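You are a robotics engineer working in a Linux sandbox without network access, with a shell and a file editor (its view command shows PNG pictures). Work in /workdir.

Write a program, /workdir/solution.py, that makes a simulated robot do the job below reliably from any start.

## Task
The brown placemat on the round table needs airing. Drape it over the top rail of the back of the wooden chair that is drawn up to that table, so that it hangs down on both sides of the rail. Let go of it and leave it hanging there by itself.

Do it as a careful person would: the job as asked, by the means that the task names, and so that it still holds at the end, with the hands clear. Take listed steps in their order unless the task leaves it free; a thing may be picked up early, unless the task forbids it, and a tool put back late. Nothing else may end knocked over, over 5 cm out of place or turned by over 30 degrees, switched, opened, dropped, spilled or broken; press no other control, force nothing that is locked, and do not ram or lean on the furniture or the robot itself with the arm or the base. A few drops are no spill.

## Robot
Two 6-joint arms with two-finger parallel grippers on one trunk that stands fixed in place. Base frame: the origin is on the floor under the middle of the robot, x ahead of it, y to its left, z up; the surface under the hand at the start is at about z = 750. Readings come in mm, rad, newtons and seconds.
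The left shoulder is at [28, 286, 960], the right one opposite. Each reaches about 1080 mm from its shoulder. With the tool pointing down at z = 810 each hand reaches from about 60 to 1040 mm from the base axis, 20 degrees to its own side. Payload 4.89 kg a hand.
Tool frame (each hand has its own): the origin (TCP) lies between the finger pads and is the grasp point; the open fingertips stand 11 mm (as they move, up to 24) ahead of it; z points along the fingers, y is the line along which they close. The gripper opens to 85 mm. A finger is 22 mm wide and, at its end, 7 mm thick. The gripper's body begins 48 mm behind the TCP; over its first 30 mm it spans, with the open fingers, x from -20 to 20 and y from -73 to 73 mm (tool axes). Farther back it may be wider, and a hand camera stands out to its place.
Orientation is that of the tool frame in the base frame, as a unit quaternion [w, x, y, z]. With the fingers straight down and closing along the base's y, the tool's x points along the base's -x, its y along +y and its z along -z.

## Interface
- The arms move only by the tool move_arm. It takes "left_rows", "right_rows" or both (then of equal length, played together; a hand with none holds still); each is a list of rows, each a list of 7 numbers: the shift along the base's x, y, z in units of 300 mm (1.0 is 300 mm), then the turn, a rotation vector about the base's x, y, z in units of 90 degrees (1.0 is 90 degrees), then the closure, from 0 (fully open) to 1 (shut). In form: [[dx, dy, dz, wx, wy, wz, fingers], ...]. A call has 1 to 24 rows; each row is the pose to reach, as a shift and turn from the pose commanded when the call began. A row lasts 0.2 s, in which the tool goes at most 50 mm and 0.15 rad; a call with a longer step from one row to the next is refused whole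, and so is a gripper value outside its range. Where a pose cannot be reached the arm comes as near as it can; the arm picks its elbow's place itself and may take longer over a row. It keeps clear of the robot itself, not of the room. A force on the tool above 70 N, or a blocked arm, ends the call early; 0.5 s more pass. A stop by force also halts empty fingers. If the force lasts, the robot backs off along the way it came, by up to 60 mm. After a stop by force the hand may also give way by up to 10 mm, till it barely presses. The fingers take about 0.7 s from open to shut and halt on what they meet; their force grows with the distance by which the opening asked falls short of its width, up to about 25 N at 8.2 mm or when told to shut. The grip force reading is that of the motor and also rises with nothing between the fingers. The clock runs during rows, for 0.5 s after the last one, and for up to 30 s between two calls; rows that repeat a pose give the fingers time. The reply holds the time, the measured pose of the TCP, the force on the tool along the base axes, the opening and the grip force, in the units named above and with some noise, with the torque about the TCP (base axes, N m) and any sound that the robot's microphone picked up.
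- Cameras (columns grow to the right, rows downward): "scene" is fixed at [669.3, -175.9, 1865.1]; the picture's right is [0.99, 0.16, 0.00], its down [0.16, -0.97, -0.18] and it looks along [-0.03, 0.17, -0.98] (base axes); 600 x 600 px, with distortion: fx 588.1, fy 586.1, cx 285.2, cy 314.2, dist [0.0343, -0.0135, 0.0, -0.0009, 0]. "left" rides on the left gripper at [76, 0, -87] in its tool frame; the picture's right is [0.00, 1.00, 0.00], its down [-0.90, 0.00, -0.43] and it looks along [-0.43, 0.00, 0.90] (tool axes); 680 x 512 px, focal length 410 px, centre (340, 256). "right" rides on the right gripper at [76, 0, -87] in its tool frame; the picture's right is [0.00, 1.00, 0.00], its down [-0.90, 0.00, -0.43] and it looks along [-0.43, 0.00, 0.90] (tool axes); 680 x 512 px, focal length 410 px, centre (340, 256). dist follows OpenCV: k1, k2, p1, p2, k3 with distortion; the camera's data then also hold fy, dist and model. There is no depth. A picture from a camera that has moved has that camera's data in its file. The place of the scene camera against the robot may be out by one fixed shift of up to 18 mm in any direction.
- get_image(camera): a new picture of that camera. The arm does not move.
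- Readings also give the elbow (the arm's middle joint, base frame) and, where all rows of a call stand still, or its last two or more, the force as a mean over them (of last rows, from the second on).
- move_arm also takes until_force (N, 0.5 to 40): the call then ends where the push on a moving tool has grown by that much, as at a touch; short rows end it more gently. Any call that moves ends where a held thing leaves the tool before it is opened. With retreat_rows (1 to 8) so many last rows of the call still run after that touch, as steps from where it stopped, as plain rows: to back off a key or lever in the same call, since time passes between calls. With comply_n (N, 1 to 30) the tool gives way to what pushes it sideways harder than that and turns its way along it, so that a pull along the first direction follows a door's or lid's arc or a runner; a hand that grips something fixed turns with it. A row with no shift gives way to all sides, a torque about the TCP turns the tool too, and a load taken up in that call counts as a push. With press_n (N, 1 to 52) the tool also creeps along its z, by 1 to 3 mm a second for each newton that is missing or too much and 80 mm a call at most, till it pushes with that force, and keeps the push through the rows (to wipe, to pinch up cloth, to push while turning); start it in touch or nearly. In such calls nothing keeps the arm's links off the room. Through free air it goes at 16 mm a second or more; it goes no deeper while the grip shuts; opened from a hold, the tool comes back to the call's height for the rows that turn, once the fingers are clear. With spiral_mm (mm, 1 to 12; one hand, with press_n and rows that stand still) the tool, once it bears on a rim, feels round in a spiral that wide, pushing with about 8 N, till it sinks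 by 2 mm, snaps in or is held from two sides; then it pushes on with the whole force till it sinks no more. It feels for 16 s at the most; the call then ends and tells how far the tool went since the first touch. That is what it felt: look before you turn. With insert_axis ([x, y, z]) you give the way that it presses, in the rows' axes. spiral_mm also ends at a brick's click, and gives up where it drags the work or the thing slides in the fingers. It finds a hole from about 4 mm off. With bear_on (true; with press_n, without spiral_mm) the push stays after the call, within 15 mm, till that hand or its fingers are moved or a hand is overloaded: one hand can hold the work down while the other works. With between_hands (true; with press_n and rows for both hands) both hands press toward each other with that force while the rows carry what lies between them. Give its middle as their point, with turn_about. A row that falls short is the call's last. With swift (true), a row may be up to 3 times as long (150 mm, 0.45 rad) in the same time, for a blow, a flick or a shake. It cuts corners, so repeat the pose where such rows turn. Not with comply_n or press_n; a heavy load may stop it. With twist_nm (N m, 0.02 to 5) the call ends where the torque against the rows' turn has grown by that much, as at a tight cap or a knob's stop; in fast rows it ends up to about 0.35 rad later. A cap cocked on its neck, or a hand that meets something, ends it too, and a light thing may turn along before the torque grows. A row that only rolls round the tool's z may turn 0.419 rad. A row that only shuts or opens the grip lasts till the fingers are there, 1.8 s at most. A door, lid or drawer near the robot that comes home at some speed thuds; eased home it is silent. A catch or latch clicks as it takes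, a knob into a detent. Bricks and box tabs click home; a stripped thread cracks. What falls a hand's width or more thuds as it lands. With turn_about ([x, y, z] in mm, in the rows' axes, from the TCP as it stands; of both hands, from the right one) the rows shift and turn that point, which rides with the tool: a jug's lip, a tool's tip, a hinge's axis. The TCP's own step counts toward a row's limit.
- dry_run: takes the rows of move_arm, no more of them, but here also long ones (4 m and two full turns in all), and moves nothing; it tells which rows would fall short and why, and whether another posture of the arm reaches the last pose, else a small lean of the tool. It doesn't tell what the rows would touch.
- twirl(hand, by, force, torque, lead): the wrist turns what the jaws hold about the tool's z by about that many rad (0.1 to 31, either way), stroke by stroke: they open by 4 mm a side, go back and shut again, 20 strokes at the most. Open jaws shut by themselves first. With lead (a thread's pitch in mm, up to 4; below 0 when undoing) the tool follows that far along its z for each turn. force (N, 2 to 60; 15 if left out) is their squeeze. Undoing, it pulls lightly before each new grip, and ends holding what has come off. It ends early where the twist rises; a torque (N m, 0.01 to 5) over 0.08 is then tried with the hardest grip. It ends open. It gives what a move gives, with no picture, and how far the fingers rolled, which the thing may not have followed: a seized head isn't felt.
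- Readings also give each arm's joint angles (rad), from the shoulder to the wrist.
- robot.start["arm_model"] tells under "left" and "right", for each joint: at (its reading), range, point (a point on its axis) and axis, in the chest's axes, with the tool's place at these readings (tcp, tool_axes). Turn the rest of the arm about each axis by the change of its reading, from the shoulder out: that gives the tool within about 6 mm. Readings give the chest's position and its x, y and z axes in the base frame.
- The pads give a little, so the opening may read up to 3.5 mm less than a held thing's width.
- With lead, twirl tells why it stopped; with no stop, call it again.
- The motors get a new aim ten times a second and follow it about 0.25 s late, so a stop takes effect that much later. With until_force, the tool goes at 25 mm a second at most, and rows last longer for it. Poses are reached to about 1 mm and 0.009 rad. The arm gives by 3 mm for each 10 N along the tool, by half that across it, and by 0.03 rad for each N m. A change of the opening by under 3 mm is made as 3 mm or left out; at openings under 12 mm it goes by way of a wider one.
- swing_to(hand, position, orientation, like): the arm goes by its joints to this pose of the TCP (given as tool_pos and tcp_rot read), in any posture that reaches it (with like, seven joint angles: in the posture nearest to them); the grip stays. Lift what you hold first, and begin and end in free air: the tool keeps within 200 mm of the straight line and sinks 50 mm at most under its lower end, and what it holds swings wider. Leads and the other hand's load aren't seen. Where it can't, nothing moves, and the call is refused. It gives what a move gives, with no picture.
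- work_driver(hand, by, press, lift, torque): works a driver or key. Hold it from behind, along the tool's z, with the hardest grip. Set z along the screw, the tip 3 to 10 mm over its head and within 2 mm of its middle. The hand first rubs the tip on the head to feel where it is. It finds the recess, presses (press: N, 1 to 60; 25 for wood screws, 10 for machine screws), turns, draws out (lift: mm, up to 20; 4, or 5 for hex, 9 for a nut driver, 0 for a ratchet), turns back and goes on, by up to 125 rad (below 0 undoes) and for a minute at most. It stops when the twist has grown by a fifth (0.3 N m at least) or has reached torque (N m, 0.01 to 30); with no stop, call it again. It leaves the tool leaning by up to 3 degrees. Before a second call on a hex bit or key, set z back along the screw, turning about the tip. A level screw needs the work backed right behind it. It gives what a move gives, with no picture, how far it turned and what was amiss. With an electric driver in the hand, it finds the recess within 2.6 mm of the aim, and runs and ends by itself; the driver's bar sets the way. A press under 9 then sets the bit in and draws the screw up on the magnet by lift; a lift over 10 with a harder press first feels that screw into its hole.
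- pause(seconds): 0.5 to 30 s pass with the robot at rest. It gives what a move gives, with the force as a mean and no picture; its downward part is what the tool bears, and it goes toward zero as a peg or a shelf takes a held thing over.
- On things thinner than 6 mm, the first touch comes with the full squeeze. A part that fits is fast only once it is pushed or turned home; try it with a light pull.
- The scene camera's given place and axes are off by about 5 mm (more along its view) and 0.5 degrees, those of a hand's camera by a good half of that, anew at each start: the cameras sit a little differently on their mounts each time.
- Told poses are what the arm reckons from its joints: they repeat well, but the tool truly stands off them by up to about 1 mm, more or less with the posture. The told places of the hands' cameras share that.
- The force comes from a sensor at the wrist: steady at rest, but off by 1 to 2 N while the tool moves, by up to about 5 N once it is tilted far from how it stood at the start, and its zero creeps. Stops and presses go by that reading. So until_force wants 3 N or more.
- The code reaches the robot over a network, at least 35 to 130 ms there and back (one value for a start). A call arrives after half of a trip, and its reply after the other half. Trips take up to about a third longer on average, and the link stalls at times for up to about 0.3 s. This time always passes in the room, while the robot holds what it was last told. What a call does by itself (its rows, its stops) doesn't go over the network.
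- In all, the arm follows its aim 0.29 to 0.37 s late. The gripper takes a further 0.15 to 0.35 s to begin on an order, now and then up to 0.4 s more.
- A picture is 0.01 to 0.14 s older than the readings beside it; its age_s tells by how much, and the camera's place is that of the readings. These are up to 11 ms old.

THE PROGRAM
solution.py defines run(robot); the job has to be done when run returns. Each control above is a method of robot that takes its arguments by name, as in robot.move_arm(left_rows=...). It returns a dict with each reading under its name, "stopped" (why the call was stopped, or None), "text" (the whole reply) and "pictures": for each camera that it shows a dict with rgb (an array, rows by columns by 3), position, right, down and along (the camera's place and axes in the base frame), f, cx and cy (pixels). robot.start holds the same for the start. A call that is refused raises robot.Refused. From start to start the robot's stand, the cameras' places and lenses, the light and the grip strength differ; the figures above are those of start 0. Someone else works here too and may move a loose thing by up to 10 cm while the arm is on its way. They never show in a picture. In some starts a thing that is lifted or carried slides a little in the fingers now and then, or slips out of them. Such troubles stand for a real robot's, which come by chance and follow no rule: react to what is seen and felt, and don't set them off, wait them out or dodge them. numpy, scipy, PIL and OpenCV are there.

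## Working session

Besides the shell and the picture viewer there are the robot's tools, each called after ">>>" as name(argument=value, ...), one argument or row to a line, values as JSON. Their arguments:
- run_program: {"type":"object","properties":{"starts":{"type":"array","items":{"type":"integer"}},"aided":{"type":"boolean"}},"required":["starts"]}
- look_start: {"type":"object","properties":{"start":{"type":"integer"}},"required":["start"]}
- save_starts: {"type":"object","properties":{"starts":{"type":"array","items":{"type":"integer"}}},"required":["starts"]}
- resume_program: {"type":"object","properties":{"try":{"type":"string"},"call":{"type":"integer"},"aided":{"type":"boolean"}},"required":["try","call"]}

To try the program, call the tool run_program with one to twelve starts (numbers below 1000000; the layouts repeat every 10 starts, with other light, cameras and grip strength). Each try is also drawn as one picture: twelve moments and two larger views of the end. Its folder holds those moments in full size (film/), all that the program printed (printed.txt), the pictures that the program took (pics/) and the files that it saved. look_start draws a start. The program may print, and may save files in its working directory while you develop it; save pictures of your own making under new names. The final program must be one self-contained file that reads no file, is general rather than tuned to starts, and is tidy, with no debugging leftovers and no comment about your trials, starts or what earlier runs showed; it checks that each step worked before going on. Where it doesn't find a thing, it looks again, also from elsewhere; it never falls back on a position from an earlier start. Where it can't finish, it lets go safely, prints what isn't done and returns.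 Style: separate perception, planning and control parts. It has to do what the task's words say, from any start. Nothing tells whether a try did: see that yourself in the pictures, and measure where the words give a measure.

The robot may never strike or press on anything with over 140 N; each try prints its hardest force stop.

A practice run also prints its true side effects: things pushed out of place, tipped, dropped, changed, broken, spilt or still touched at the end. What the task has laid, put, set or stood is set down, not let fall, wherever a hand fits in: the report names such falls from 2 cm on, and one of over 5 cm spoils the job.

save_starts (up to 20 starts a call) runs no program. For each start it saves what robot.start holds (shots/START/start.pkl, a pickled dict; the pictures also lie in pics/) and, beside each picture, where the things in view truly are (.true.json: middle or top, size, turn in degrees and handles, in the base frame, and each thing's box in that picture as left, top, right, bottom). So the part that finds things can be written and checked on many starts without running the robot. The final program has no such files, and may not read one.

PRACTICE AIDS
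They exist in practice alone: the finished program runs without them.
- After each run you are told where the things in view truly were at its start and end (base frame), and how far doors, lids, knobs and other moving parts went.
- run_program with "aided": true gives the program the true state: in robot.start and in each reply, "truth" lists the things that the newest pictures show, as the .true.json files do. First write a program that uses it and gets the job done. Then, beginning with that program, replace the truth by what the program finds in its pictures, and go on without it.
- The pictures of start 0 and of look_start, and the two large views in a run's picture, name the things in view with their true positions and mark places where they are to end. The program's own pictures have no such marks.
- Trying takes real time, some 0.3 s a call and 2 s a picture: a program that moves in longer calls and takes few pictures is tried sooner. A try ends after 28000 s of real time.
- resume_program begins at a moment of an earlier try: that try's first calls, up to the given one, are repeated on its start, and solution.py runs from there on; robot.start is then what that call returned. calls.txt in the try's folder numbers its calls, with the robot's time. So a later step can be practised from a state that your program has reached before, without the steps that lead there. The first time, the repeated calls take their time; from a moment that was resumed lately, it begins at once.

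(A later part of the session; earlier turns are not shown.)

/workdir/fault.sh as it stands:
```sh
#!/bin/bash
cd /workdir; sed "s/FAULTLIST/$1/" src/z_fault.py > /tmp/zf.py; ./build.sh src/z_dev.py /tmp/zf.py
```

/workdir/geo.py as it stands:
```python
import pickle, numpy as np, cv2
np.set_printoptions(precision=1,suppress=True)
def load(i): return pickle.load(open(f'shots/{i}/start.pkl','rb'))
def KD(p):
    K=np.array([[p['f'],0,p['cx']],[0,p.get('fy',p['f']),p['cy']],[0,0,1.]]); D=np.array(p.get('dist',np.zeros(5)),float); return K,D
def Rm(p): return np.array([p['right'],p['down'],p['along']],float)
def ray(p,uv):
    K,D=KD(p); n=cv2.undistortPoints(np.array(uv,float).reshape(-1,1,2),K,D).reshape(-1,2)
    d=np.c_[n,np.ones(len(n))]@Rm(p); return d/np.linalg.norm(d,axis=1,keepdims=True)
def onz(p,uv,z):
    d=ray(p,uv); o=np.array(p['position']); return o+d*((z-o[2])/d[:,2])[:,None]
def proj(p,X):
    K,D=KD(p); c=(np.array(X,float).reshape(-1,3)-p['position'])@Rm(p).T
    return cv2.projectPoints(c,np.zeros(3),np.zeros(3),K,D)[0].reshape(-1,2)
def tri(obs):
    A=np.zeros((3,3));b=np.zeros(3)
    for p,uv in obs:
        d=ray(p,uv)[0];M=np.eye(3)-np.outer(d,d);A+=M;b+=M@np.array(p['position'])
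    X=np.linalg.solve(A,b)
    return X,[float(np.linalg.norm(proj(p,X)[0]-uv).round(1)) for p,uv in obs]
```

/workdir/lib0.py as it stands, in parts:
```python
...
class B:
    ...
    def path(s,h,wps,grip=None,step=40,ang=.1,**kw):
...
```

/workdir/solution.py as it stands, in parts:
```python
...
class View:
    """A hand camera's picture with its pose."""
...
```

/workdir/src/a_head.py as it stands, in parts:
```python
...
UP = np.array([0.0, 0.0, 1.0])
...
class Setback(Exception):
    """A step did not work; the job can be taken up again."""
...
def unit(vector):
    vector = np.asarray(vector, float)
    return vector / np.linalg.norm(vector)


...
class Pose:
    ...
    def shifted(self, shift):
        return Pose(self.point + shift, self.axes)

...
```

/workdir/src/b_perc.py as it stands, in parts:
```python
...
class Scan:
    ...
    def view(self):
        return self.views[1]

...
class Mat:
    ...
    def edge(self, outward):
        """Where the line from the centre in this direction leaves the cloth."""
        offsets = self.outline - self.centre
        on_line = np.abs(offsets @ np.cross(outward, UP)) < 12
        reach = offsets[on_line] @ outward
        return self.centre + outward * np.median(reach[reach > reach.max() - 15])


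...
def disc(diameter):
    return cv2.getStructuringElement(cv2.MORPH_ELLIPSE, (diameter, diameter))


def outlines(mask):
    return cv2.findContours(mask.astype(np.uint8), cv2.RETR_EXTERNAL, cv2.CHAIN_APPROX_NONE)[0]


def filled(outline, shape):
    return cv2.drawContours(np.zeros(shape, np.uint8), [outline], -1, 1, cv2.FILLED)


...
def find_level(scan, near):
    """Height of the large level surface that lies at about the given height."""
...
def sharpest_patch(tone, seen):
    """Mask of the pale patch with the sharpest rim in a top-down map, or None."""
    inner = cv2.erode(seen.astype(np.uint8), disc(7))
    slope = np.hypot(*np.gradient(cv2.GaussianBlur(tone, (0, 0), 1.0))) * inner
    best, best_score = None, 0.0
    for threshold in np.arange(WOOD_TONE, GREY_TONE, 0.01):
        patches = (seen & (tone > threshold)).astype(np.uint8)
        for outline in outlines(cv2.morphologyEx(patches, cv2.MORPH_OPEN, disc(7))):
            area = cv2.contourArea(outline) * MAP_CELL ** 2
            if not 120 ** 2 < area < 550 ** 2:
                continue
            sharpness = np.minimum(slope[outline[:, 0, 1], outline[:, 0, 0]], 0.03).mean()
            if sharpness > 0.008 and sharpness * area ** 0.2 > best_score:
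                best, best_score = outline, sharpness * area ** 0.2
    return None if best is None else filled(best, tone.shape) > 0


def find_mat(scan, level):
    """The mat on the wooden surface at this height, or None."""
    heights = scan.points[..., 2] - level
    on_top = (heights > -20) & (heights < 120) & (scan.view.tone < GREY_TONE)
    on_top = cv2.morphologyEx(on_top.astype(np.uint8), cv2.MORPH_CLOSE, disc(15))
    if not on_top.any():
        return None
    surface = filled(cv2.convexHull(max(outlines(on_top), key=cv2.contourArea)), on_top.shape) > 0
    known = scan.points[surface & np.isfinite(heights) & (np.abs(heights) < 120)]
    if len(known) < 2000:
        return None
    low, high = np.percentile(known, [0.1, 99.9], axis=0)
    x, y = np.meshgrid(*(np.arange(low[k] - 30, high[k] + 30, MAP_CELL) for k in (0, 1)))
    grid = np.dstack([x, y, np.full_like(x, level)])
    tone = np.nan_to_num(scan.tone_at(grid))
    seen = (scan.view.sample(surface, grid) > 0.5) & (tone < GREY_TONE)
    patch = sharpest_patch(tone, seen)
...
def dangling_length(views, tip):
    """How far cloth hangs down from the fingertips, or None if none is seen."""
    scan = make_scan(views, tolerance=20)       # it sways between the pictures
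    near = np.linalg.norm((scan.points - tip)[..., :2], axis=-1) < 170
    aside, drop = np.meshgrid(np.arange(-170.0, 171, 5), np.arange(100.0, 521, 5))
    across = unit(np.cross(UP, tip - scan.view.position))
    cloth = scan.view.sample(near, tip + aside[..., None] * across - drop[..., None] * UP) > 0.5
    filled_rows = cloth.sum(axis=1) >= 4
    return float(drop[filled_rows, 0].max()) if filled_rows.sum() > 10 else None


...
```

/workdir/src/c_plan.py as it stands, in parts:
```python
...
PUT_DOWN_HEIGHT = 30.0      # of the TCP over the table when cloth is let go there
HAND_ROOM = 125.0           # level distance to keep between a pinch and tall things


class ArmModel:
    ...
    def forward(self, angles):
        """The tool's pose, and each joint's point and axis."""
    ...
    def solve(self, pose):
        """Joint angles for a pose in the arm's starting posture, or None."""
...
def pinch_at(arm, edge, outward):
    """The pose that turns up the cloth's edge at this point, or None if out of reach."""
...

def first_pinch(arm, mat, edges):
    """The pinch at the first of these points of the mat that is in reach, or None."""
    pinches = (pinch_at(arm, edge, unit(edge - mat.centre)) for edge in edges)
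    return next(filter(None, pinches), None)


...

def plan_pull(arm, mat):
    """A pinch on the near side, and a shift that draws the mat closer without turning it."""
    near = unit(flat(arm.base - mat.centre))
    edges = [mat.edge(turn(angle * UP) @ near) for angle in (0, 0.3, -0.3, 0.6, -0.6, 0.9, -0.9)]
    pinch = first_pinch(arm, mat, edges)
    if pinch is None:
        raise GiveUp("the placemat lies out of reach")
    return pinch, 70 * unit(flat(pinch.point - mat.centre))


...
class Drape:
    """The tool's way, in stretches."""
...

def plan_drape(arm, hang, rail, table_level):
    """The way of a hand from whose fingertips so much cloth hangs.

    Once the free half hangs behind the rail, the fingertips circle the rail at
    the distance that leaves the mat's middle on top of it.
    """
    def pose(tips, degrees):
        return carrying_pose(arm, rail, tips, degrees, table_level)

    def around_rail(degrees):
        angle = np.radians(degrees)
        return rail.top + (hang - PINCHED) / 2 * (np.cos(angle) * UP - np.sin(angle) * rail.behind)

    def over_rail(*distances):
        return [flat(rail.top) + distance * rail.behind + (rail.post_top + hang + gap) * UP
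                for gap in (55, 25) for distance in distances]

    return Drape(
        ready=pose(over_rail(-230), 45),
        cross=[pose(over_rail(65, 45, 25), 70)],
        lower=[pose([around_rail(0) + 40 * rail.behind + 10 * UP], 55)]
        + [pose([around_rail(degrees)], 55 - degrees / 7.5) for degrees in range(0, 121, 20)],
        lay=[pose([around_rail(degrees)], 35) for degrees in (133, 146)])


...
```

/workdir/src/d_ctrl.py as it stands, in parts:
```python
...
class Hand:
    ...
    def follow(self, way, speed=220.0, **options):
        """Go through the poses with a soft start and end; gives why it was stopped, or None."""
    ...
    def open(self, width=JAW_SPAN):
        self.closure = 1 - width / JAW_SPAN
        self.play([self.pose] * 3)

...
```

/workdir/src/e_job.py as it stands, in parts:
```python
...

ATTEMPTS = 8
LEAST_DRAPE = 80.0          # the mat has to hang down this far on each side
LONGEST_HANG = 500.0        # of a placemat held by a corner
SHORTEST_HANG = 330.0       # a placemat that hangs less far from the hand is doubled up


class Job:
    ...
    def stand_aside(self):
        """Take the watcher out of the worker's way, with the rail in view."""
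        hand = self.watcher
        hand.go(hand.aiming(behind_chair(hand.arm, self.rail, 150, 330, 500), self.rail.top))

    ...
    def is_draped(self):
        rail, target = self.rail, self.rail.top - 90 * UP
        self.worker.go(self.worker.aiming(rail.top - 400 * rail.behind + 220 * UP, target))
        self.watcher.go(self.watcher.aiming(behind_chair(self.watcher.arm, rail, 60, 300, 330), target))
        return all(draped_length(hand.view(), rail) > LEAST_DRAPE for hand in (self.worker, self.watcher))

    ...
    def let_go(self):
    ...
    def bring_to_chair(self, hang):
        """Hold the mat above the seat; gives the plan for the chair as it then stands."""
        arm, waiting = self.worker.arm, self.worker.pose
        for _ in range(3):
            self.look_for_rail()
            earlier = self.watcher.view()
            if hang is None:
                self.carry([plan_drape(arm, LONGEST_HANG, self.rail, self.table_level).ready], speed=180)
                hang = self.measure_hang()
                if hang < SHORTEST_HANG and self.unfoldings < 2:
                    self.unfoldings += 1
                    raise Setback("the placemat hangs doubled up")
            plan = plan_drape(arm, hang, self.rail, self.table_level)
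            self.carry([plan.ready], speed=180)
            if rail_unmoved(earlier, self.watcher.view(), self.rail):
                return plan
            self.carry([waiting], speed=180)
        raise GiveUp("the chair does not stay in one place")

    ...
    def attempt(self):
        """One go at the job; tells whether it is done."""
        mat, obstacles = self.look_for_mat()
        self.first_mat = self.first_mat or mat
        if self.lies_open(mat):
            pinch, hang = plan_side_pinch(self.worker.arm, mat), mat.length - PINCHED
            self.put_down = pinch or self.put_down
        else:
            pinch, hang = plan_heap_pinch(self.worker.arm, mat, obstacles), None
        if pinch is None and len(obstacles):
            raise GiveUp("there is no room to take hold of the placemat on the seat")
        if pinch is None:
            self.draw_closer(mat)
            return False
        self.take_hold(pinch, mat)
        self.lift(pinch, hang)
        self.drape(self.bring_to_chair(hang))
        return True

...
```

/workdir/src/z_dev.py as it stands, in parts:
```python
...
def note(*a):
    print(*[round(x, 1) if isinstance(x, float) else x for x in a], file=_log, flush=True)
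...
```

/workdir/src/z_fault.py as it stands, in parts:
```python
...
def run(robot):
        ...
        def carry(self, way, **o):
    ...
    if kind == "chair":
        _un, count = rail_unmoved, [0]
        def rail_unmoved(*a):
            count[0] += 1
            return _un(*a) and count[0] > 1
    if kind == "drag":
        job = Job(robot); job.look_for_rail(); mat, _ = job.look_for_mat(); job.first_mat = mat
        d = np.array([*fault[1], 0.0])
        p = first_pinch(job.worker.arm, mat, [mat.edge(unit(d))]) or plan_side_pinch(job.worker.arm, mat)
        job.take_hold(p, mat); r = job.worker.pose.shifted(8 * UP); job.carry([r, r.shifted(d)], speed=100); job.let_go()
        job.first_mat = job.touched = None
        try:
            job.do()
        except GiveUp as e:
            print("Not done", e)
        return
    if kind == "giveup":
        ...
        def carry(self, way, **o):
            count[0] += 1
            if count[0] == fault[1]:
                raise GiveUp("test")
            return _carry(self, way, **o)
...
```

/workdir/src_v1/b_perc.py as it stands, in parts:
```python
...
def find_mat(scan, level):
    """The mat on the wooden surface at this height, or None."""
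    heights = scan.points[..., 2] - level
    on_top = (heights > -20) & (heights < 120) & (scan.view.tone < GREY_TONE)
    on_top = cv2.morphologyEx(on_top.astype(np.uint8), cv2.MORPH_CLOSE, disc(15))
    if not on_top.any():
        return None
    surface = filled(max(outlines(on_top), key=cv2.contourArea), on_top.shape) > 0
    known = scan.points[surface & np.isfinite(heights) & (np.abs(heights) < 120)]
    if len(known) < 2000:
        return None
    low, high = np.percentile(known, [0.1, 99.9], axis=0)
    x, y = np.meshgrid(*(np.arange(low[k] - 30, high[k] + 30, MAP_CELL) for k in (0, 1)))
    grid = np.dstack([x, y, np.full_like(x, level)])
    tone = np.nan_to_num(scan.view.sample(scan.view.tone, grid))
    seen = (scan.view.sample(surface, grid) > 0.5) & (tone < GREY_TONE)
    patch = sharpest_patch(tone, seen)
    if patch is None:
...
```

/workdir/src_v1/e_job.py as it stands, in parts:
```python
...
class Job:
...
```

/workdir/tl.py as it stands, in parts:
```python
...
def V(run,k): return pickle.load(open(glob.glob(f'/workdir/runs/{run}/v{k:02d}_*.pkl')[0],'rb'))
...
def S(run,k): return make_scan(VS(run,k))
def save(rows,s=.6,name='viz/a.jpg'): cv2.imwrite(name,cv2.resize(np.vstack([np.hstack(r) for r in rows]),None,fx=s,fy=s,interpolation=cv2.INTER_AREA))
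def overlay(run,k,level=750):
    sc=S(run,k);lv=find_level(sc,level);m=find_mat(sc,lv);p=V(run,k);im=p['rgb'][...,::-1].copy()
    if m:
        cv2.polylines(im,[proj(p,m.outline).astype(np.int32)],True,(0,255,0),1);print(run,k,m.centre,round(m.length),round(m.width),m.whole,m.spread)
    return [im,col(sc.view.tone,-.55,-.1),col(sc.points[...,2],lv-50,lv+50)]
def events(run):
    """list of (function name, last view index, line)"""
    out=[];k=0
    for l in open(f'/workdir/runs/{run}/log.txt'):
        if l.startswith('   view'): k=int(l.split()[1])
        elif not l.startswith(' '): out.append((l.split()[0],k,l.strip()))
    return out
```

```bash
cd /workdir && sed -i 's/np.arange(100.0, 521, 5))/np.arange(100.0, LONGEST_HANG + 1, 5))/' src/b_perc.py && sed -i '/^LONGEST_HANG/d' src/e_job.py && sed -i 's/^TIP_AHEAD = .*/&\nLONGEST_HANG = 500.0        # of a placemat held by a corner/' src/a_head.py && ./fault.sh '[("drop",1,0.7),("drop",1,0.85),("drop",1,1.0),("drop",2,0.7),("drop",2,1.0),("drop",4,0.4),("drop",3,0.35),("drag",(0,-100)),("drag",(-90,0)),("drop",1,0.93)]'
```

```text
(no output)
```

>>> run_program(
  starts=[10,11,12,13,14,15,16,17,18,19],
  aided=true,
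)

```text
start 10: the program ran to its end; ended at 137 s after 71 calls; force stops 0; side effects: none; picture: runs/011_start10/film.png
truly, at the start (base frame, mm): placemat middle [1011.0, -374.0, 752.0], its own corners [[787.0, -558.0, 753.0], [1091.0, -645.0, 755.0], [1221.0, -202.0, 756.0], [919.0, -114.0, 752.0]], 100% lying open
truly, at the end (base frame, mm): placemat middle [570.0, 256.0, 760.0], its own corners [[550.0, 219.0, 603.0], [543.0, 242.0, 757.0], [650.0, 297.0, 623.0], [365.0, 259.0, 717.0]], 20% lying open
fault ('drop', 1, 0.7)
Starting over: the placemat slipped out of the fingers.
The placemat hangs over the chair's top rail.

start 11: the program ran to its end; ended at 134 s after 70 calls; force stops 0; side effects: none; picture: runs/011_start11/film.png
truly, at the start (base frame, mm): placemat middle [1011.0, -445.0, 752.0], its own corners [[787.0, -629.0, 753.0], [1091.0, -716.0, 755.0], [1221.0, -272.0, 756.0], [919.0, -185.0, 752.0]], 100% lying open
truly, at the end (base frame, mm): placemat middle [555.0, 190.0, 792.0], its own corners [[455.0, 240.0, 776.0], [522.0, 123.0, 696.0], [646.0, 170.0, 732.0], [575.0, 212.0, 697.0]], 16% lying open
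fault ('drop', 1, 0.85)
Starting over: the placemat slipped out of the fingers.
The placemat hangs over the chair's top rail.

start 12: the program ran to its end; ended at 233 s after 129 calls; force stops 0; side effects: none; picture: runs/011_start12/film.png
truly, at the start (base frame, mm): placemat middle [976.0, -409.0, 752.0], its own corners [[752.0, -593.0, 753.0], [1056.0, -680.0, 755.0], [1186.0, -237.0, 756.0], [883.0, -149.0, 752.0]], 100% lying open
truly, at the end (base frame, mm): placemat middle [493.0, 112.0, 471.0], its own corners [[570.0, 105.0, 487.0], [476.0, 170.0, 449.0], [691.0, 118.0, 452.0], [470.0, -103.0, 455.0]], 49% lying open
fault ('drop', 1, 1.0)
Starting over: the placemat slipped out of the fingers.
Starting over: the placemat does not hang down on both sides of the rail.
Starting over: the placemat does not hang down on both sides of the rail.
Not done: the placemat is not draped over the rail, since the placemat lies out of reach.

start 13: the program ran to its end; ended at 147 s after 81 calls; force stops 0; side effects: none; picture: runs/011_start13/film.png
truly, at the start (base frame, mm): placemat middle [1011.0, -374.0, 752.0], its own corners [[787.0, -558.0, 753.0], [1091.0, -645.0, 755.0], [1221.0, -202.0, 756.0], [919.0, -114.0, 752.0]], 100% lying open
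truly, at the end (base frame, mm): placemat middle [558.0, 251.0, 794.0], its own corners [[448.0, 191.0, 866.0], [532.0, 327.0, 679.0], [552.0, 298.0, 770.0], [496.0, 216.0, 683.0]], 28% lying open
fault ('drop', 2, 0.7)
Starting over: the placemat slipped out of the fingers.
The placemat hangs over the chair's top rail.

start 14: the program ran to its end; ended at 252 s after 129 calls; force stops 0; side effects: none; picture: runs/011_start14/film.png
truly, at the start (base frame, mm): placemat middle [1011.0, -444.0, 752.0], its own corners [[788.0, -629.0, 753.0], [1091.0, -715.0, 755.0], [1222.0, -272.0, 756.0], [919.0, -185.0, 752.0]], 100% lying open
truly, at the end (base frame, mm): placemat middle [566.0, 193.0, 772.0], its own corners [[538.0, 110.0, 617.0], [599.0, 183.0, 825.0], [623.0, 262.0, 621.0], [422.0, 186.0, 740.0]], 21% lying open
fault ('drop', 2, 1.0)
Starting over: the placemat slipped out of the fingers.
Starting over: the placemat does not hang down on both sides of the rail.
The placemat hangs over the chair's top rail.

start 15: the program ran to its end; ended at 76 s after 40 calls; force stops 0; side effects: none; picture: runs/011_start15/film.png
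truly, at the start (base frame, mm): placemat middle [976.0, -409.0, 752.0], its own corners [[752.0, -593.0, 753.0], [1056.0, -680.0, 755.0], [1186.0, -237.0, 756.0], [883.0, -149.0, 752.0]], 100% lying open
truly, at the end (base frame, mm): placemat middle [514.0, 236.0, 702.0], its own corners [[376.0, 182.0, 756.0], [661.0, 185.0, 770.0], [651.0, 240.0, 488.0], [355.0, 214.0, 503.0]], 15% lying open
fault ('drop', 4, 0.4)
The placemat hangs over the chair's top rail.

start 16: the program ran to its end; ended at 89 s after 51 calls; force stops 0; side effects: placemat left on the floor; picture: runs/011_start16/film.png
truly, at the start (base frame, mm): placemat middle [1011.0, -374.0, 752.0], its own corners [[787.0, -558.0, 753.0], [1091.0, -645.0, 755.0], [1221.0, -202.0, 756.0], [919.0, -114.0, 752.0]], 100% lying open
truly, at the end (base frame, mm): placemat middle [635.0, 332.0, 16.0], its own corners [[543.0, 229.0, 2.0], [779.0, 388.0, 3.0], [720.0, 509.0, 8.0], [455.0, 348.0, 2.0]], 48% lying open
fault ('drop', 3, 0.35)
Starting over: the placemat does not hang down on both sides of the rail.
Not done: the placemat is not draped over the rail, since the placemat lies out of reach.

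start 17: the program crashed; ended at 38 s after 21 calls; force stops 0; side effects: placemat left is still touched; picture: runs/011_start17/film.png
truly, at the start (base frame, mm): placemat middle [1011.0, -444.0, 752.0], its own corners [[788.0, -629.0, 753.0], [1091.0, -715.0, 755.0], [1222.0, -272.0, 756.0], [919.0, -185.0, 752.0]], 100% lying open
truly, at the end (base frame, mm): placemat middle [998.0, -505.0, 754.0], its own corners [[800.0, -698.0, 752.0], [1066.0, -761.0, 752.0], [1206.0, -332.0, 756.0], [901.0, -250.0, 752.0]], 96% lying open
fault ('drag', (0, -100))
Traceback (most recent call last):
  File "solution.py", line 975, in run
    job.take_hold(p, mat); r = job.worker.pose.shifted(8 * UP); job.carry([r, r.shifted(d)], speed=100); job.let_go()
                                                                ~~~~~~~~~^^^^^^^^^^^^^^^^^^^^^^^^^^^^^^
  File "solution.py", line 787, in carry
    raise Setback(f"the placemat could not be carried on ({stopped})")
<run_path>.Setback: the placemat could not be carried on (the arm fell short)

start 18: the program ran to its end; ended at 133 s after 68 calls; force stops 0; side effects: none; picture: runs/011_start18/film.png
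truly, at the start (base frame, mm): placemat middle [976.0, -409.0, 752.0], its own corners [[752.0, -593.0, 753.0], [1056.0, -680.0, 755.0], [1186.0, -237.0, 756.0], [883.0, -149.0, 752.0]], 100% lying open
truly, at the end (base frame, mm): placemat middle [514.0, 214.0, 748.0], its own corners [[371.0, 141.0, 611.0], [671.0, 174.0, 621.0], [654.0, 260.0, 657.0], [359.0, 244.0, 654.0]], 21% lying open
fault ('drag', (-90, 0))

start 19: the program ran to its end; ended at 411 s after 226 calls; force stops 0; side effects: placemat left on the floor; picture: runs/011_start19/film.png
truly, at the start (base frame, mm): placemat middle [1011.0, -374.0, 752.0], its own corners [[787.0, -558.0, 753.0], [1091.0, -645.0, 755.0], [1221.0, -202.0, 756.0], [919.0, -114.0, 752.0]], 100% lying open
truly, at the end (base frame, mm): placemat middle [524.0, 302.0, 17.0], its own corners [[535.0, 403.0, 9.0], [656.0, 274.0, 12.0], [720.0, 310.0, 4.0], [438.0, 437.0, 2.0]], 37% lying open
fault ('drop', 1, 0.93)
Starting over: the placemat slipped out of the fingers.
Starting over: the placemat hangs doubled up.
Starting over: the placemat slipped out of the fingers.
Starting over: the placemat does not hang down on both sides of the rail.
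Starting over: the placemat does not hang down on both sides of the rail.
Not done: the placemat is not draped over the rail, since the placemat was found neither on the table nor on the seat.
```

```bash
cd /workdir && for s in 12 14 16 19; do echo == $s; grep -v '^   ' runs/011_start$s/log.txt | grep -v 'find_level\|find_rail \[\|^fault\|rail_unmoved True\|lies_in' | cut -c1-100; done; wc -l solution.py src/*.py; python3 - <<'E'
import sys;sys.path.insert(0,'/workdir')
import os;os.chdir('/workdir')
from tl import *
a=[];b=[]
for s in (12,14,19):
    run=f'011_start{s}';ev=events(run)
    ks=[k for nm,k,l in ev if nm=='dangling_length'][:3]
    a+=[View(V(run,k-1)).rgb[::-1,::-1,::-1][:,140:540] for k in ks]
print(len(a));save([a[:7]],.55)
E
```

```text
== 12
find_mat [ 972.6 -415.6  757.5] 461x321 along [31.1 95.   0. ] whole True spread True
plan_side_pinch [ 911.6 -601.6  757.5] z [   0.   -0. -100.] y [31.1 95.   0. ]
dropped at [ 743.  -236.9 1171.4]
find_mat [ 800.5 -204.   757.2] 201x158 along [-100.     2.2    0. ] whole False spread False
find_mat [ 738.3 -214.2  758.2] 335x164 along [-99.3 -11.6   0. ] whole False spread False
plan_heap_pinch [ 879.  -143.4  758.2] z [   0.   -0. -100.] y [89.3 45.   0. ]
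dangling_length 395.0
draped_length 15.0
find_mat None
find_mat [514.2 115.1 456.7] 281x172 along [-97.  -24.5   0. ] whole True spread False
plan_heap_pinch [590.   56.9 456.7] z [   0.    0. -100.] y [-79.3  61.    0. ]
dangling_length 330.0
draped_length 15.0
find_mat [1630.6 -243.1  751.5] 539x74 along [-77.3  63.5   0. ] whole False spread False
find_mat [1278.6 -424.2  752.4] 716x379 along [-51.6  85.7   0. ] whole False spread False
plan_heap_pinch None
== 14
find_mat [1011.8 -450.3  753.6] 465x324 along [31.2 95.   0. ] whole True spread True
plan_side_pinch [ 950.3 -637.5  753.6] z [   0.   -0. -100.] y [31.2 95.   0. ]
dropped at [ 561.6  -48.9 1361.2]
find_mat None
find_mat [570.9  43.1 455.3] 324x238 along [-100.    -1.2    0. ] whole True spread False
plan_heap_pinch [430.  -65.6 455.3] z [  -0.    0. -100.] y [-79.2 -61.1   0. ]
dangling_length 395.0
draped_length 15.0
find_mat None
find_mat [576.2  77.6 454.3] 261x190 along [-96.7  25.6   0. ] whole True spread False
plan_heap_pinch [655.7 -22.5 454.3] z [   0.    0. -100.] y [-62.2  78.3   0. ]
dangling_length 495.0
draped_length 240.0
draped_length 399.0
== 16
find_mat [1009.6 -369.6  757.3] 463x322 along [31.  95.1  0. ] whole True spread True
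plan_side_pinch [ 948.4 -557.3  757.3] z [   0.   -0. -100.] y [31.  95.1  0. ]
dropped at [ 554.3  122.5 1347.1]
draped_length 15.0
find_mat [1561.1  -56.   756. ] 554x62 along [-70.2  71.2   0. ] whole False spread False
find_mat [1625.  -500.6  746.8] 296x163 along [-60.2  79.8   0. ] whole False spread False
plan_heap_pinch None
== 19
find_mat [1010.2 -380.9  755.9] 461x321 along [31.3 95.   0. ] whole True spread True
plan_side_pinch [ 949.2 -566.2  755.9] z [   0.   -0. -100.] y [31.3 95.   0. ]
dropped at [ 800.3 -250.3 1124.5]
find_mat [ 830.  -267.   755.3] 300x181 along [-85.8  51.4   0. ] whole False spread False
find_mat [ 813.9 -266.8  755.3] 331x195 along [-93.5  35.6   0. ] whole True spread False
plan_heap_pinch [ 935.4 -362.8  755.3] z [   0.    0. -100.] y [-78.5  62.    0. ]
dangling_length 320.0
find_mat [ 906.1 -454.9  755.5] 310x186 along [-72.7  68.7   0. ] whole True spread False
find_mat [ 912.4 -456.6  752.5] 311x187 along [-74.9  66.2   0. ] whole True spread False
plan_heap_pinch [ 772.5 -433.6  752.5] z [   0.    0. -100.] y [-98.7  16.2   0. ]
find_mat [ 874.9 -450.7  752. ] 313x186 along [-72.7  68.7   0. ] whole True spread False
find_mat [ 876.8 -451.8  756. ] 313x186 along [-74.1  67.2   0. ] whole True spread False
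plan_heap_pinch [ 732.6 -436.5  756. ] z [   0.    0. -100.] y [-99.4  10.5   0. ]
dangling_length 445.0
draped_length 15.0
find_mat None
find_mat [629.6 125.5 445.7] 342x215 along [-95.1  30.9   0. ] whole False spread False
plan_heap_pinch [480.3  71.4 445.7] z [  -0.    0. -100.] y [-94.  -34.1   0. ]
dangling_length 415.0
draped_length 15.0
find_mat None
find_mat None
find_mat None
find_mat None
find_mat None
find_mat None
find_mat None
find_mat None
  990 solution.py
   77 src/a_head.py
  303 src/b_perc.py
  166 src/c_plan.py
  122 src/d_ctrl.py
  226 src/e_job.py
   38 src/z_dev.py
   58 src/z_fault.py
 1980 total
7
```

View /workdir/viz/a.jpg

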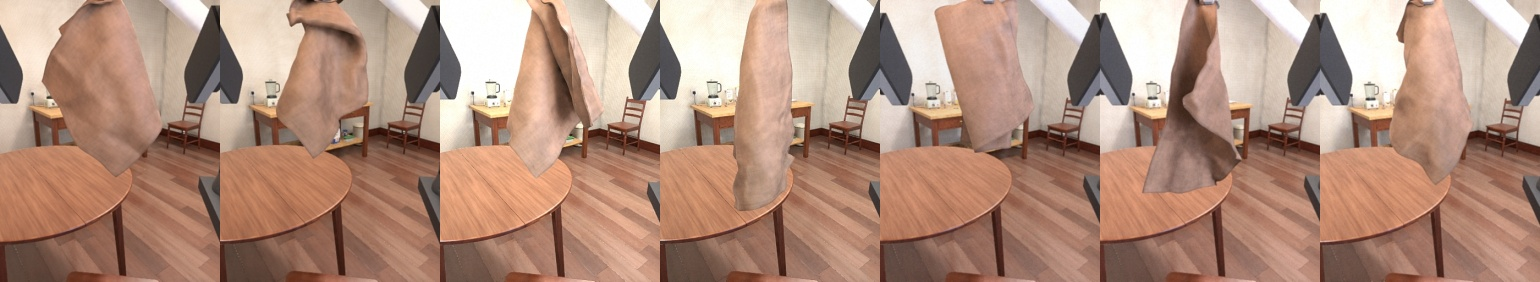

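```bash
cd /workdir && cat >> src/z_fault.py <<'E'


_drape = Job.drape
def _watched_drape(self, plan):
    if self.unfoldings or getattr(self, "_heap", False):
        self.carry(plan.cross, speed=130); note("STAGE"); self.watcher.view()
        self.carry(plan.lower[:2], speed=150); note("STAGE"); self.watcher.view()
        self.carry(plan.lower[2:6], speed=150); note("STAGE"); self.watcher.view()
        self.carry(plan.lower[6:], speed=150); self.carry(plan.lay, until_force=6); note("STAGE"); self.watcher.view()
        self.let_go(); note("STAGE"); self.watcher.view()
        if not self.is_draped():
            raise Setback("not draped")
    else:
        _drape(self, plan)
Job.drape = _watched_drape
_mh = Job.measure_hang
def _mh2(self):
    self._heap = True
    return _mh(self)
Job.measure_hang = _mh2
E
./fault.sh '[("drop",1,0.7),("drop",1,0.85),("drop",1,1.0),("drop",2,0.7),("drop",2,1.0),("drop",2,1.0),("drop",1,1.0),("drop",2,0.85),("drop",1,0.78),("drop",1,0.93)]'
cat > t_g6.py <<'E'
from tl import *
rows=[]
for s in (12,16):
    run=f'011_start{s}';ks=[k for nm,k,l in events(run) if nm=='find_mat'][-2:]
    for k in ks: rows.append(overlay(run,k-1))
save([rows[0]+rows[1],rows[2]+rows[3]],.4)
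E
python3 t_g6.py
```

```text
011_start12 39 [1630.6 -243.1  751.5] 539 74 False False
011_start12 42 [1278.6 -424.2  752.4] 716 379 False False
011_start16 15 [1561.1  -56.   756. ] 554 62 False False
011_start16 18 [1625.  -500.6  746.8] 296 163 False False
```

View /workdir/viz/a.jpg

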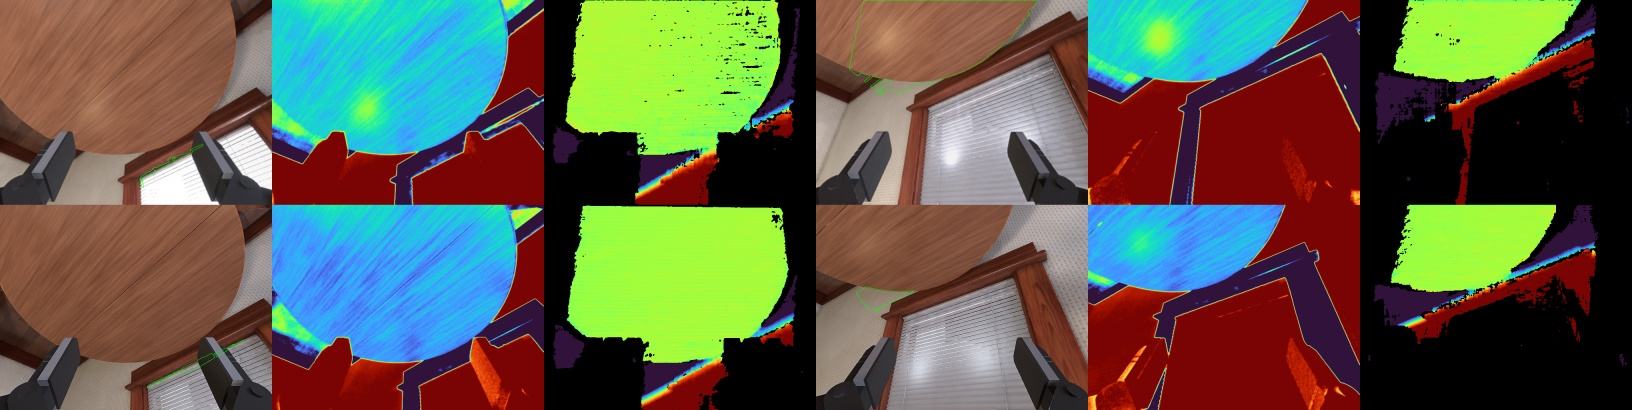

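>>> run_program(
  starts=[12,14,15,16,17,19],
  aided=true,
)

```text
start 12: the program ran to its end; ended at 134 s after 77 calls; force stops 0; side effects: none; picture: runs/012_start12/film.png
truly, at the start (base frame, mm): placemat middle [976.0, -409.0, 752.0], its own corners [[752.0, -593.0, 753.0], [1056.0, -680.0, 755.0], [1186.0, -237.0, 756.0], [883.0, -149.0, 752.0]], 100% lying open
truly, at the end (base frame, mm): placemat middle [527.0, 226.0, 795.0], its own corners [[615.0, 283.0, 750.0], [641.0, 191.0, 691.0], [461.0, 235.0, 855.0], [565.0, 286.0, 661.0]], 19% lying open
fault ('drop', 1, 1.0)
Starting over: the placemat slipped out of the fingers.
The placemat hangs over the chair's top rail.

start 14: the program ran to its end; ended at 257 s after 141 calls; force stops 0; side effects: none; picture: runs/012_start14/film.png
truly, at the start (base frame, mm): placemat middle [1011.0, -444.0, 752.0], its own corners [[788.0, -629.0, 753.0], [1091.0, -715.0, 755.0], [1222.0, -272.0, 756.0], [919.0, -185.0, 752.0]], 100% lying open
truly, at the end (base frame, mm): placemat middle [568.0, 192.0, 795.0], its own corners [[560.0, 214.0, 641.0], [481.0, 177.0, 859.0], [428.0, 129.0, 763.0], [551.0, 250.0, 719.0]], 21% lying open
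fault ('drop', 2, 1.0)
Starting over: the placemat slipped out of the fingers.
Starting over: not draped.
The placemat hangs over the chair's top rail.

start 15: the program ran to its end; ended at 179 s after 100 calls; force stops 0; side effects: none; picture: runs/012_start15/film.png
truly, at the start (base frame, mm): placemat middle [976.0, -409.0, 752.0], its own corners [[752.0, -593.0, 753.0], [1056.0, -680.0, 755.0], [1186.0, -237.0, 756.0], [883.0, -149.0, 752.0]], 100% lying open
truly, at the end (base frame, mm): placemat middle [602.0, 95.0, 457.0], its own corners [[754.0, -20.0, 441.0], [447.0, -8.0, 452.0], [474.0, 76.0, 464.0], [714.0, 22.0, 467.0]], 43% lying open
fault ('drop', 2, 1.0)
Starting over: the placemat slipped out of the fingers.
Starting over: not draped.
Not done: the placemat is not draped over the rail, since the placemat lies out of reach.

start 16: the program ran to its end; ended at 140 s after 77 calls; force stops 0; side effects: none; picture: runs/012_start16/film.png
truly, at the start (base frame, mm): placemat middle [1011.0, -374.0, 752.0], its own corners [[787.0, -558.0, 753.0], [1091.0, -645.0, 755.0], [1221.0, -202.0, 756.0], [919.0, -114.0, 752.0]], 100% lying open
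truly, at the end (base frame, mm): placemat middle [539.0, 255.0, 768.0], its own corners [[553.0, 196.0, 612.0], [534.0, 249.0, 773.0], [482.0, 328.0, 623.0], [643.0, 300.0, 741.0]], 18% lying open
fault ('drop', 1, 1.0)
Starting over: the placemat slipped out of the fingers.
The placemat hangs over the chair's top rail.

start 17: the program ran to its end; ended at 181 s after 102 calls; force stops 0; side effects: none; picture: runs/012_start17/film.png
truly, at the start (base frame, mm): placemat middle [1011.0, -444.0, 752.0], its own corners [[788.0, -629.0, 753.0], [1091.0, -715.0, 755.0], [1222.0, -272.0, 756.0], [919.0, -185.0, 752.0]], 100% lying open
truly, at the end (base frame, mm): placemat middle [598.0, 75.0, 458.0], its own corners [[403.0, 50.0, 454.0], [539.0, -67.0, 455.0], [658.0, 52.0, 459.0], [572.0, 175.0, 349.0]], 38% lying open
fault ('drop', 2, 0.85)
Starting over: the placemat slipped out of the fingers.
Starting over: not draped.
Not done: the placemat is not draped over the rail, since the right hand could not go on (stopped in row 21 (right hand): the arm was blocked; the commanded pose is now the measured one).

start 19: the program ran to its end; ended at 141 s after 77 calls; force stops 0; side effects: none; picture: runs/012_start19/film.png
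truly, at the start (base frame, mm): placemat middle [1011.0, -374.0, 752.0], its own corners [[787.0, -558.0, 753.0], [1091.0, -645.0, 755.0], [1221.0, -202.0, 756.0], [919.0, -114.0, 752.0]], 100% lying open
truly, at the end (base frame, mm): placemat middle [550.0, 270.0, 788.0], its own corners [[378.0, 286.0, 792.0], [542.0, 210.0, 711.0], [598.0, 245.0, 800.0], [607.0, 249.0, 622.0]], 18% lying open
fault ('drop', 1, 0.93)
Starting over: the placemat slipped out of the fingers.
The placemat hangs over the chair's top rail.
```

```bash
cd /workdir && cat > t_g11.py <<'E'
from tl import *
rows=[]
for run in sys.argv[1:]:
    ev=events(run);ks=[k+1 for nm,k,l in ev if nm=='STAGE'][:5];kd=[(k,l) for nm,k,l in ev if nm=='dangling_length' and k<ks[0]][-1]
    print(run,kd[1]);
    for k in ks[:2]: print('   ',V(run,k)['truth'][0]['own_corners'] if V(run,k)['truth'] else None)
    rows.append([View(V(run,k)).rgb[::-1,::-1,::-1][:,120:560] for k in [kd[0]-1]+ks])
save(rows,.55)
E
python3 t_g11.py 012_start14 012_start15 012_start17; grep -v view runs/012_start17/log.txt | tail -8 | cut -c1-190
```

```text
012_start14 dangling_length 390.0
    [[623.0, 177.0, 1090.0], [546.0, 304.0, 955.0], [523.0, 336.0, 1073.0], [560.0, 258.0, 1362.0]]
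    [[712.0, 160.0, 847.0], [524.0, 184.0, 701.0], [438.0, 267.0, 797.0], [561.0, 204.0, 1054.0]]
012_start15 dangling_length 420.0
    [[673.0, 399.0, 988.0], [500.0, 190.0, 862.0], [414.0, 361.0, 1114.0], [496.0, 289.0, 1357.0]]
    [[650.0, 257.0, 763.0], [591.0, 187.0, 646.0], [355.0, 238.0, 839.0], [499.0, 225.0, 1034.0]]
012_start17 dangling_length 380.0
    [[406.0, 146.0, 1117.0], [525.0, 322.0, 956.0], [557.0, 212.0, 1054.0], [520.0, 252.0, 1303.0]]
    [[385.0, 101.0, 839.0], [495.0, 282.0, 660.0], [573.0, 205.0, 750.0], [524.0, 187.0, 1002.0]]
find_mat None
   168.6 right 10 [512.2, -265.7, 1250.5] F [-0.2, 0.2, 0.1] w 84.8 q [0.091, 0.075, 0.0, 1.183, 1.096, 1.66, -0.508]  
   170.4 right 5 [438.2, -158.5, 1250.2] F [-0.2, 0.2, -0.5] w 84.8 q [0.335, 0.035, 0.0, 1.222, 1.079, 1.618, -0.265]  
   172.3 right 5 [362.8, -51.7, 1250.3] F [-0.3, 0.0, -0.1] w 84.8 q [0.597, 0.073, 0.0, 1.18, 1.068, 1.571, -0.009]  
find_mat [590.1  68.9 448.3] 279x215 along [-83.1  55.6   0. ] whole True spread False
plan_heap_pinch [693.2 -17.9 448.3] z [   0.    0. -100.] y [-76.5  64.4   0. ]
   178.2 right 21 [691.1, -17.7, 557.0] F [-2.1, -0.3, 1.0] w 72.0 q [0.386, 1.211, 0.0, 1.278, 2.489, 1.567, -0.483] stopped in row 21 (right hand): the arm was blocked; the commanded pose 
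   181.0 right 10 [692.0, -18.9, 880.0] F [-0.6, 0.0, -0.4] w 72.0 q [0.384, 0.712, 0.0, 1.278, 1.991, 1.567, -0.483]  
```

View /workdir/viz/a.jpg

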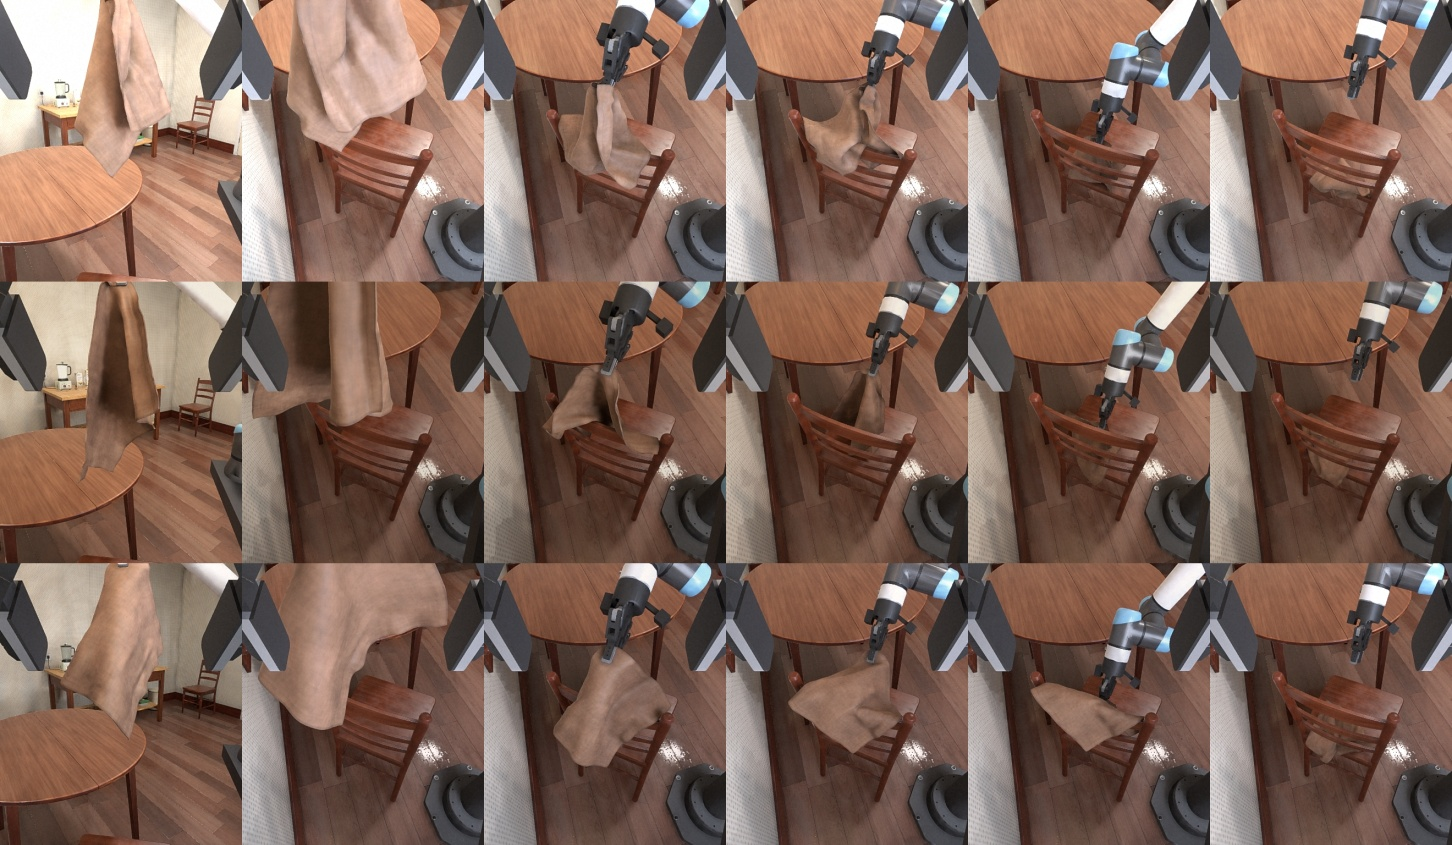

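```bash
cd /workdir && grep -v view runs/011_start19/log.txt | grep -A9 'plan_heap_pinch \[ 772' | cut -c1-250 | tail -8; python3 - <<'E'
p='src/b_perc.py';s=open(p).read()
s=s.replace('''            sharpness = np.minimum(slope[outline[:, 0, 1], outline[:, 0, 0]], 0.03).mean()
            if sharpness > 0.008 and sharpness * area ** 0.2 > best_score:
''','''            columns, rows = outline[:, 0].T
            sharpness = np.minimum(slope[rows, columns], 0.03).mean()
            if inner[rows, columns].mean() > 0.55 and sharpness > 0.008 and sharpness * area ** 0.2 > best_score:
''')
s=s.replace('''    surface = filled(cv2.convexHull(max(outlines(on_top), key=cv2.contourArea)), on_top.shape) > 0
''','''    surface = filled(max(outlines(on_top), key=cv2.contourArea), on_top.shape)
    surface = cv2.morphologyEx(surface, cv2.MORPH_CLOSE, disc(71)) > 0
''')
open(p,'w').write(s)

p='src/c_plan.py';s=open(p).read()
i=s.index("def first_pinch");j=s.index("def plan_pull")
s=s[:i]+'''def pinches_at(arm, mat, edges):
    """The pinches at those of these points of the mat that are in reach."""
    return filter(None, (pinch_at(arm, edge, unit(edge - mat.centre)) for edge in edges))


def plan_side_pinch(arm, mat):
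    """A pinch in the middle of a short side, from which a spread mat hangs open, or None."""
    edges = sorted([mat.edge(mat.along), mat.edge(-mat.along)], key=lambda edge: np.linalg.norm(edge - arm.base))
    return next(pinches_at(arm, mat, edges), None)


def plan_heap_pinch(arm, mat, away_from, obstacles):
    """A pinch on a crumpled mat, as far from a point as hand and wrist have room, or None."""
    def has_room(pinch):
        joints = arm.forward(arm.solve(pinch))[1][3:]
        gaps = np.linalg.norm(joints[:, None, :2] - obstacles, axis=-1)
        return (gaps > WRIST_ROOM).all() and (np.linalg.norm(obstacles - pinch.point[:2], axis=1) > HAND_ROOM).all()

    offsets = mat.outline[~mat.cut_off][::8] - mat.centre
    offsets = offsets[np.argsort(-np.linalg.norm(mat.centre + offsets - away_from, axis=1))]
    edges = mat.centre + np.vstack([offsets, 0.5 * offsets])
    return next(filter(has_room, pinches_at(arm, mat, edges)), None)


'''+s[j:]
s=s.replace("pinch = first_pinch(arm, mat, edges)","pinch = next(pinches_at(arm, mat, edges), None)")
s=s.replace("HAND_ROOM = 125.0           # level distance to keep between a pinch and tall things\n","HAND_ROOM = 120.0           # level distances to keep from tall things\nWRIST_ROOM = 95.0\n")
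s=s.replace('''def plan_drape(arm, hang, rail, table_level):
    """The way of a hand from whose fingertips so much cloth hangs.
''','''def plan_drape(arm, hang, flare, rail, table_level):
    """The way of a hand from which cloth hangs down so far and flares out so wide.
''')
s=s.replace('''    def over_rail(*distances):''','''    def over_rail(distances):''')
s=s.replace('''    return Drape(
        ready=pose(over_rail(-230), 45),
        cross=[pose(over_rail(65, 45, 25), 70)],
        lower=[pose([around_rail(0) + 40 * rail.behind + 10 * UP], 55)]
''','''    beyond = np.arange(flare + 25, 20, -20)
    return Drape(
        ready=pose(over_rail([-230]), 45),
        cross=[pose(over_rail(beyond), 70)],
        lower=[pose([around_rail(0) + (distance - 25) * rail.behind + 10 * UP for distance in beyond], 55)]
''')
open(p,'w').write(s)

p='src/e_job.py';s=open(p).read()
s=s.replace("SHORTEST_HANG = 330.0       # a placemat that hangs less far from the hand is doubled up\n","CORNER_HANG = 450.0         # a crumpled mat that hangs down this far is held by a corner\nOPEN_FLARE, HEAP_FLARE = 40.0, 120.0    # how far hanging cloth stands out toward the rail\n")
s=s.replace('''        arm, waiting = self.worker.arm, self.worker.pose
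''','''        arm, waiting = self.worker.arm, self.worker.pose
        flare = OPEN_FLARE if hang else HEAP_FLARE
''')
s=s.replace("plan_drape(arm, LONGEST_HANG, self.rail","plan_drape(arm, LONGEST_HANG, flare, self.rail").replace("plan_drape(arm, hang, self.rail","plan_drape(arm, hang, flare, self.rail")
s=s.replace("if hang < SHORTEST_HANG and self.unfoldings < 2:","if hang < CORNER_HANG and self.unfoldings < 3:")
s=s.replace('''            pinch, hang = plan_heap_pinch(self.worker.arm, mat, obstacles), None
''','''            # A mat that was laid down from the hand ends in a corner, farthest from there.
            held_end = self.put_down.point if self.unfoldings and self.put_down else mat.centre
            pinch, hang = plan_heap_pinch(self.worker.arm, mat, held_end, obstacles), None
''')
s=s.replace("ATTEMPTS = 8","ATTEMPTS = 10")
open(p,'w').write(s)
p='src/z_fault.py';s=open(p).read()
s=s.replace("p = first_pinch(job.worker.arm, mat, [mat.edge(unit(d))]) or plan_side_pinch(job.worker.arm, mat)","p = next(pinches_at(job.worker.arm, mat, [mat.edge(unit(d))]), None) or plan_side_pinch(job.worker.arm, mat)")
s=s.replace("job.carry([r, r.shifted(d)], speed=100); job.let_go()","job.worker.follow([r, r.shifted(d)], speed=100); job.let_go(); job.stand_aside()")
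open(p,'w').write(s)
E
cat > t_all.py <<'E'
from tl import *
import re
from multiprocessing import Pool
cv2.setNumThreads(1)
def one(run):
    out=[];ev=events(run)
    for i,(n,k,l) in enumerate(ev):
        if n!='find_mat': continue
        sc=S(run,k-1);table=ev[i-1][0]=='find_level';lv=(find_level(sc,750) or 750) if table else 449
        t=time.time();m=find_mat(sc,lv);t=time.time()-t;T=V(run,k-1)['truth']
        true=np.array(T[0]['centre']) if T else None
        on=true is not None and abs(true[2]-lv)<60
        if m is None:
            if on: out.append(f'{run} {k} MISSED {true}')
        elif true is not None:
            e=np.linalg.norm((m.centre-true)[:2])
            if not on or e>45: out.append(f'{run} {k} off {e:.0f} {m.centre} {true} whole {m.whole}')
        elif not (m.whole and m.spread and abs(m.length-464)<10 and abs(m.width-323)<10): out.append(f'{run} {k} odd {m.centre} {m.length:.0f} {m.width:.0f}')
    return out,t
if __name__=='__main__':
    runs=[r[5:] for p in sys.argv[1:] for r in sorted(glob.glob(f'runs/{p}*'))]
    for o,t in Pool(2).imap(one,runs):
        for x in o: print(x)
    print('time',t)
E
python3 t_all.py 009 010 011 012
```

```text
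   148.0 right 5 [772.3, -433.7, 771.0] F [-0.3, 1.2, 2.1] w 72.4 q [-0.209, 0.775, 0.0, 1.492, 2.272, 1.567, -1.618] stopped in row 4 (right hand): the force on the tool changed by as much as was asked; the commanded pose now lies on the row's line,
   154.6 right 5 [773.7, -434.3, 779.2] F [1.6, -0.3, 7.2] w 2.5 q [-0.209, 0.764, 0.0, 1.484, 2.257, 1.569, -1.616]  
   155.9 left 3 [421.2, 509.7, 1280.6] F [-0.3, -0.2, -0.1] w 85.3 q [-0.735, -0.286, 0.0, 1.449, 1.115, 1.396, -1.84]  
   157.4 right 18 [749.0, -428.8, 848.7] F [0.0, -0.3, -0.2] w 0.0 q [-0.211, 0.625, 0.0, 1.52, 2.138, 1.564, -1.595] stopped in row 4 (right hand): the held thing left the tool; the commanded pose is now the measured one 
   160.6 right 3 [749.0, -428.7, 849.1] F [-0.2, 0.0, -0.3] w 42.1 q [-0.211, 0.625, 0.0, 1.518, 2.133, 1.564, -1.595]  
   162.3 right 5 [750.4, -429.3, 978.9] F [-0.5, 0.4, -0.1] w 42.1 q [-0.211, 0.499, 0.0, 1.36, 1.848, 1.564, -1.597]  
   163.7 left 3 [421.6, 509.9, 1280.5] F [0.1, -0.8, -0.3] w 85.3 q [-0.735, -0.286, 0.0, 1.449, 1.115, 1.396, -1.84]  
   167.1 right 13 [732.9, -527.3, 1282.0] F [0.2, -0.4, -0.4] w 85.3 q [-0.384, 0.372, 0.0, 0.826, 1.393, 1.492, -0.379]  
010_start1 26 MISSED [560. 203. 746.]
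010_start3 10 off 61 [ 837.4 -165.2  739.1] [ 777. -175.  763.] whole False
011_start12 10 off 64 [ 800.5 -203.9  757.2] [ 737. -215.  763.] whole False
011_start16 19 off 1205 [1576.4 -420.4  746.8] [635. 332.  16.] whole False
012_start12 10 off 63 [ 801.2 -217.4  758.9] [ 738. -221.  764.] whole False
012_start16 10 off 52 [ 829.3 -152.2  751.3] [ 777. -148.  762.] whole False
012_start17 17 off 49 [565.3  25.1 449. ] [561. -24. 469.] whole False
time 0.2947719097137451
```

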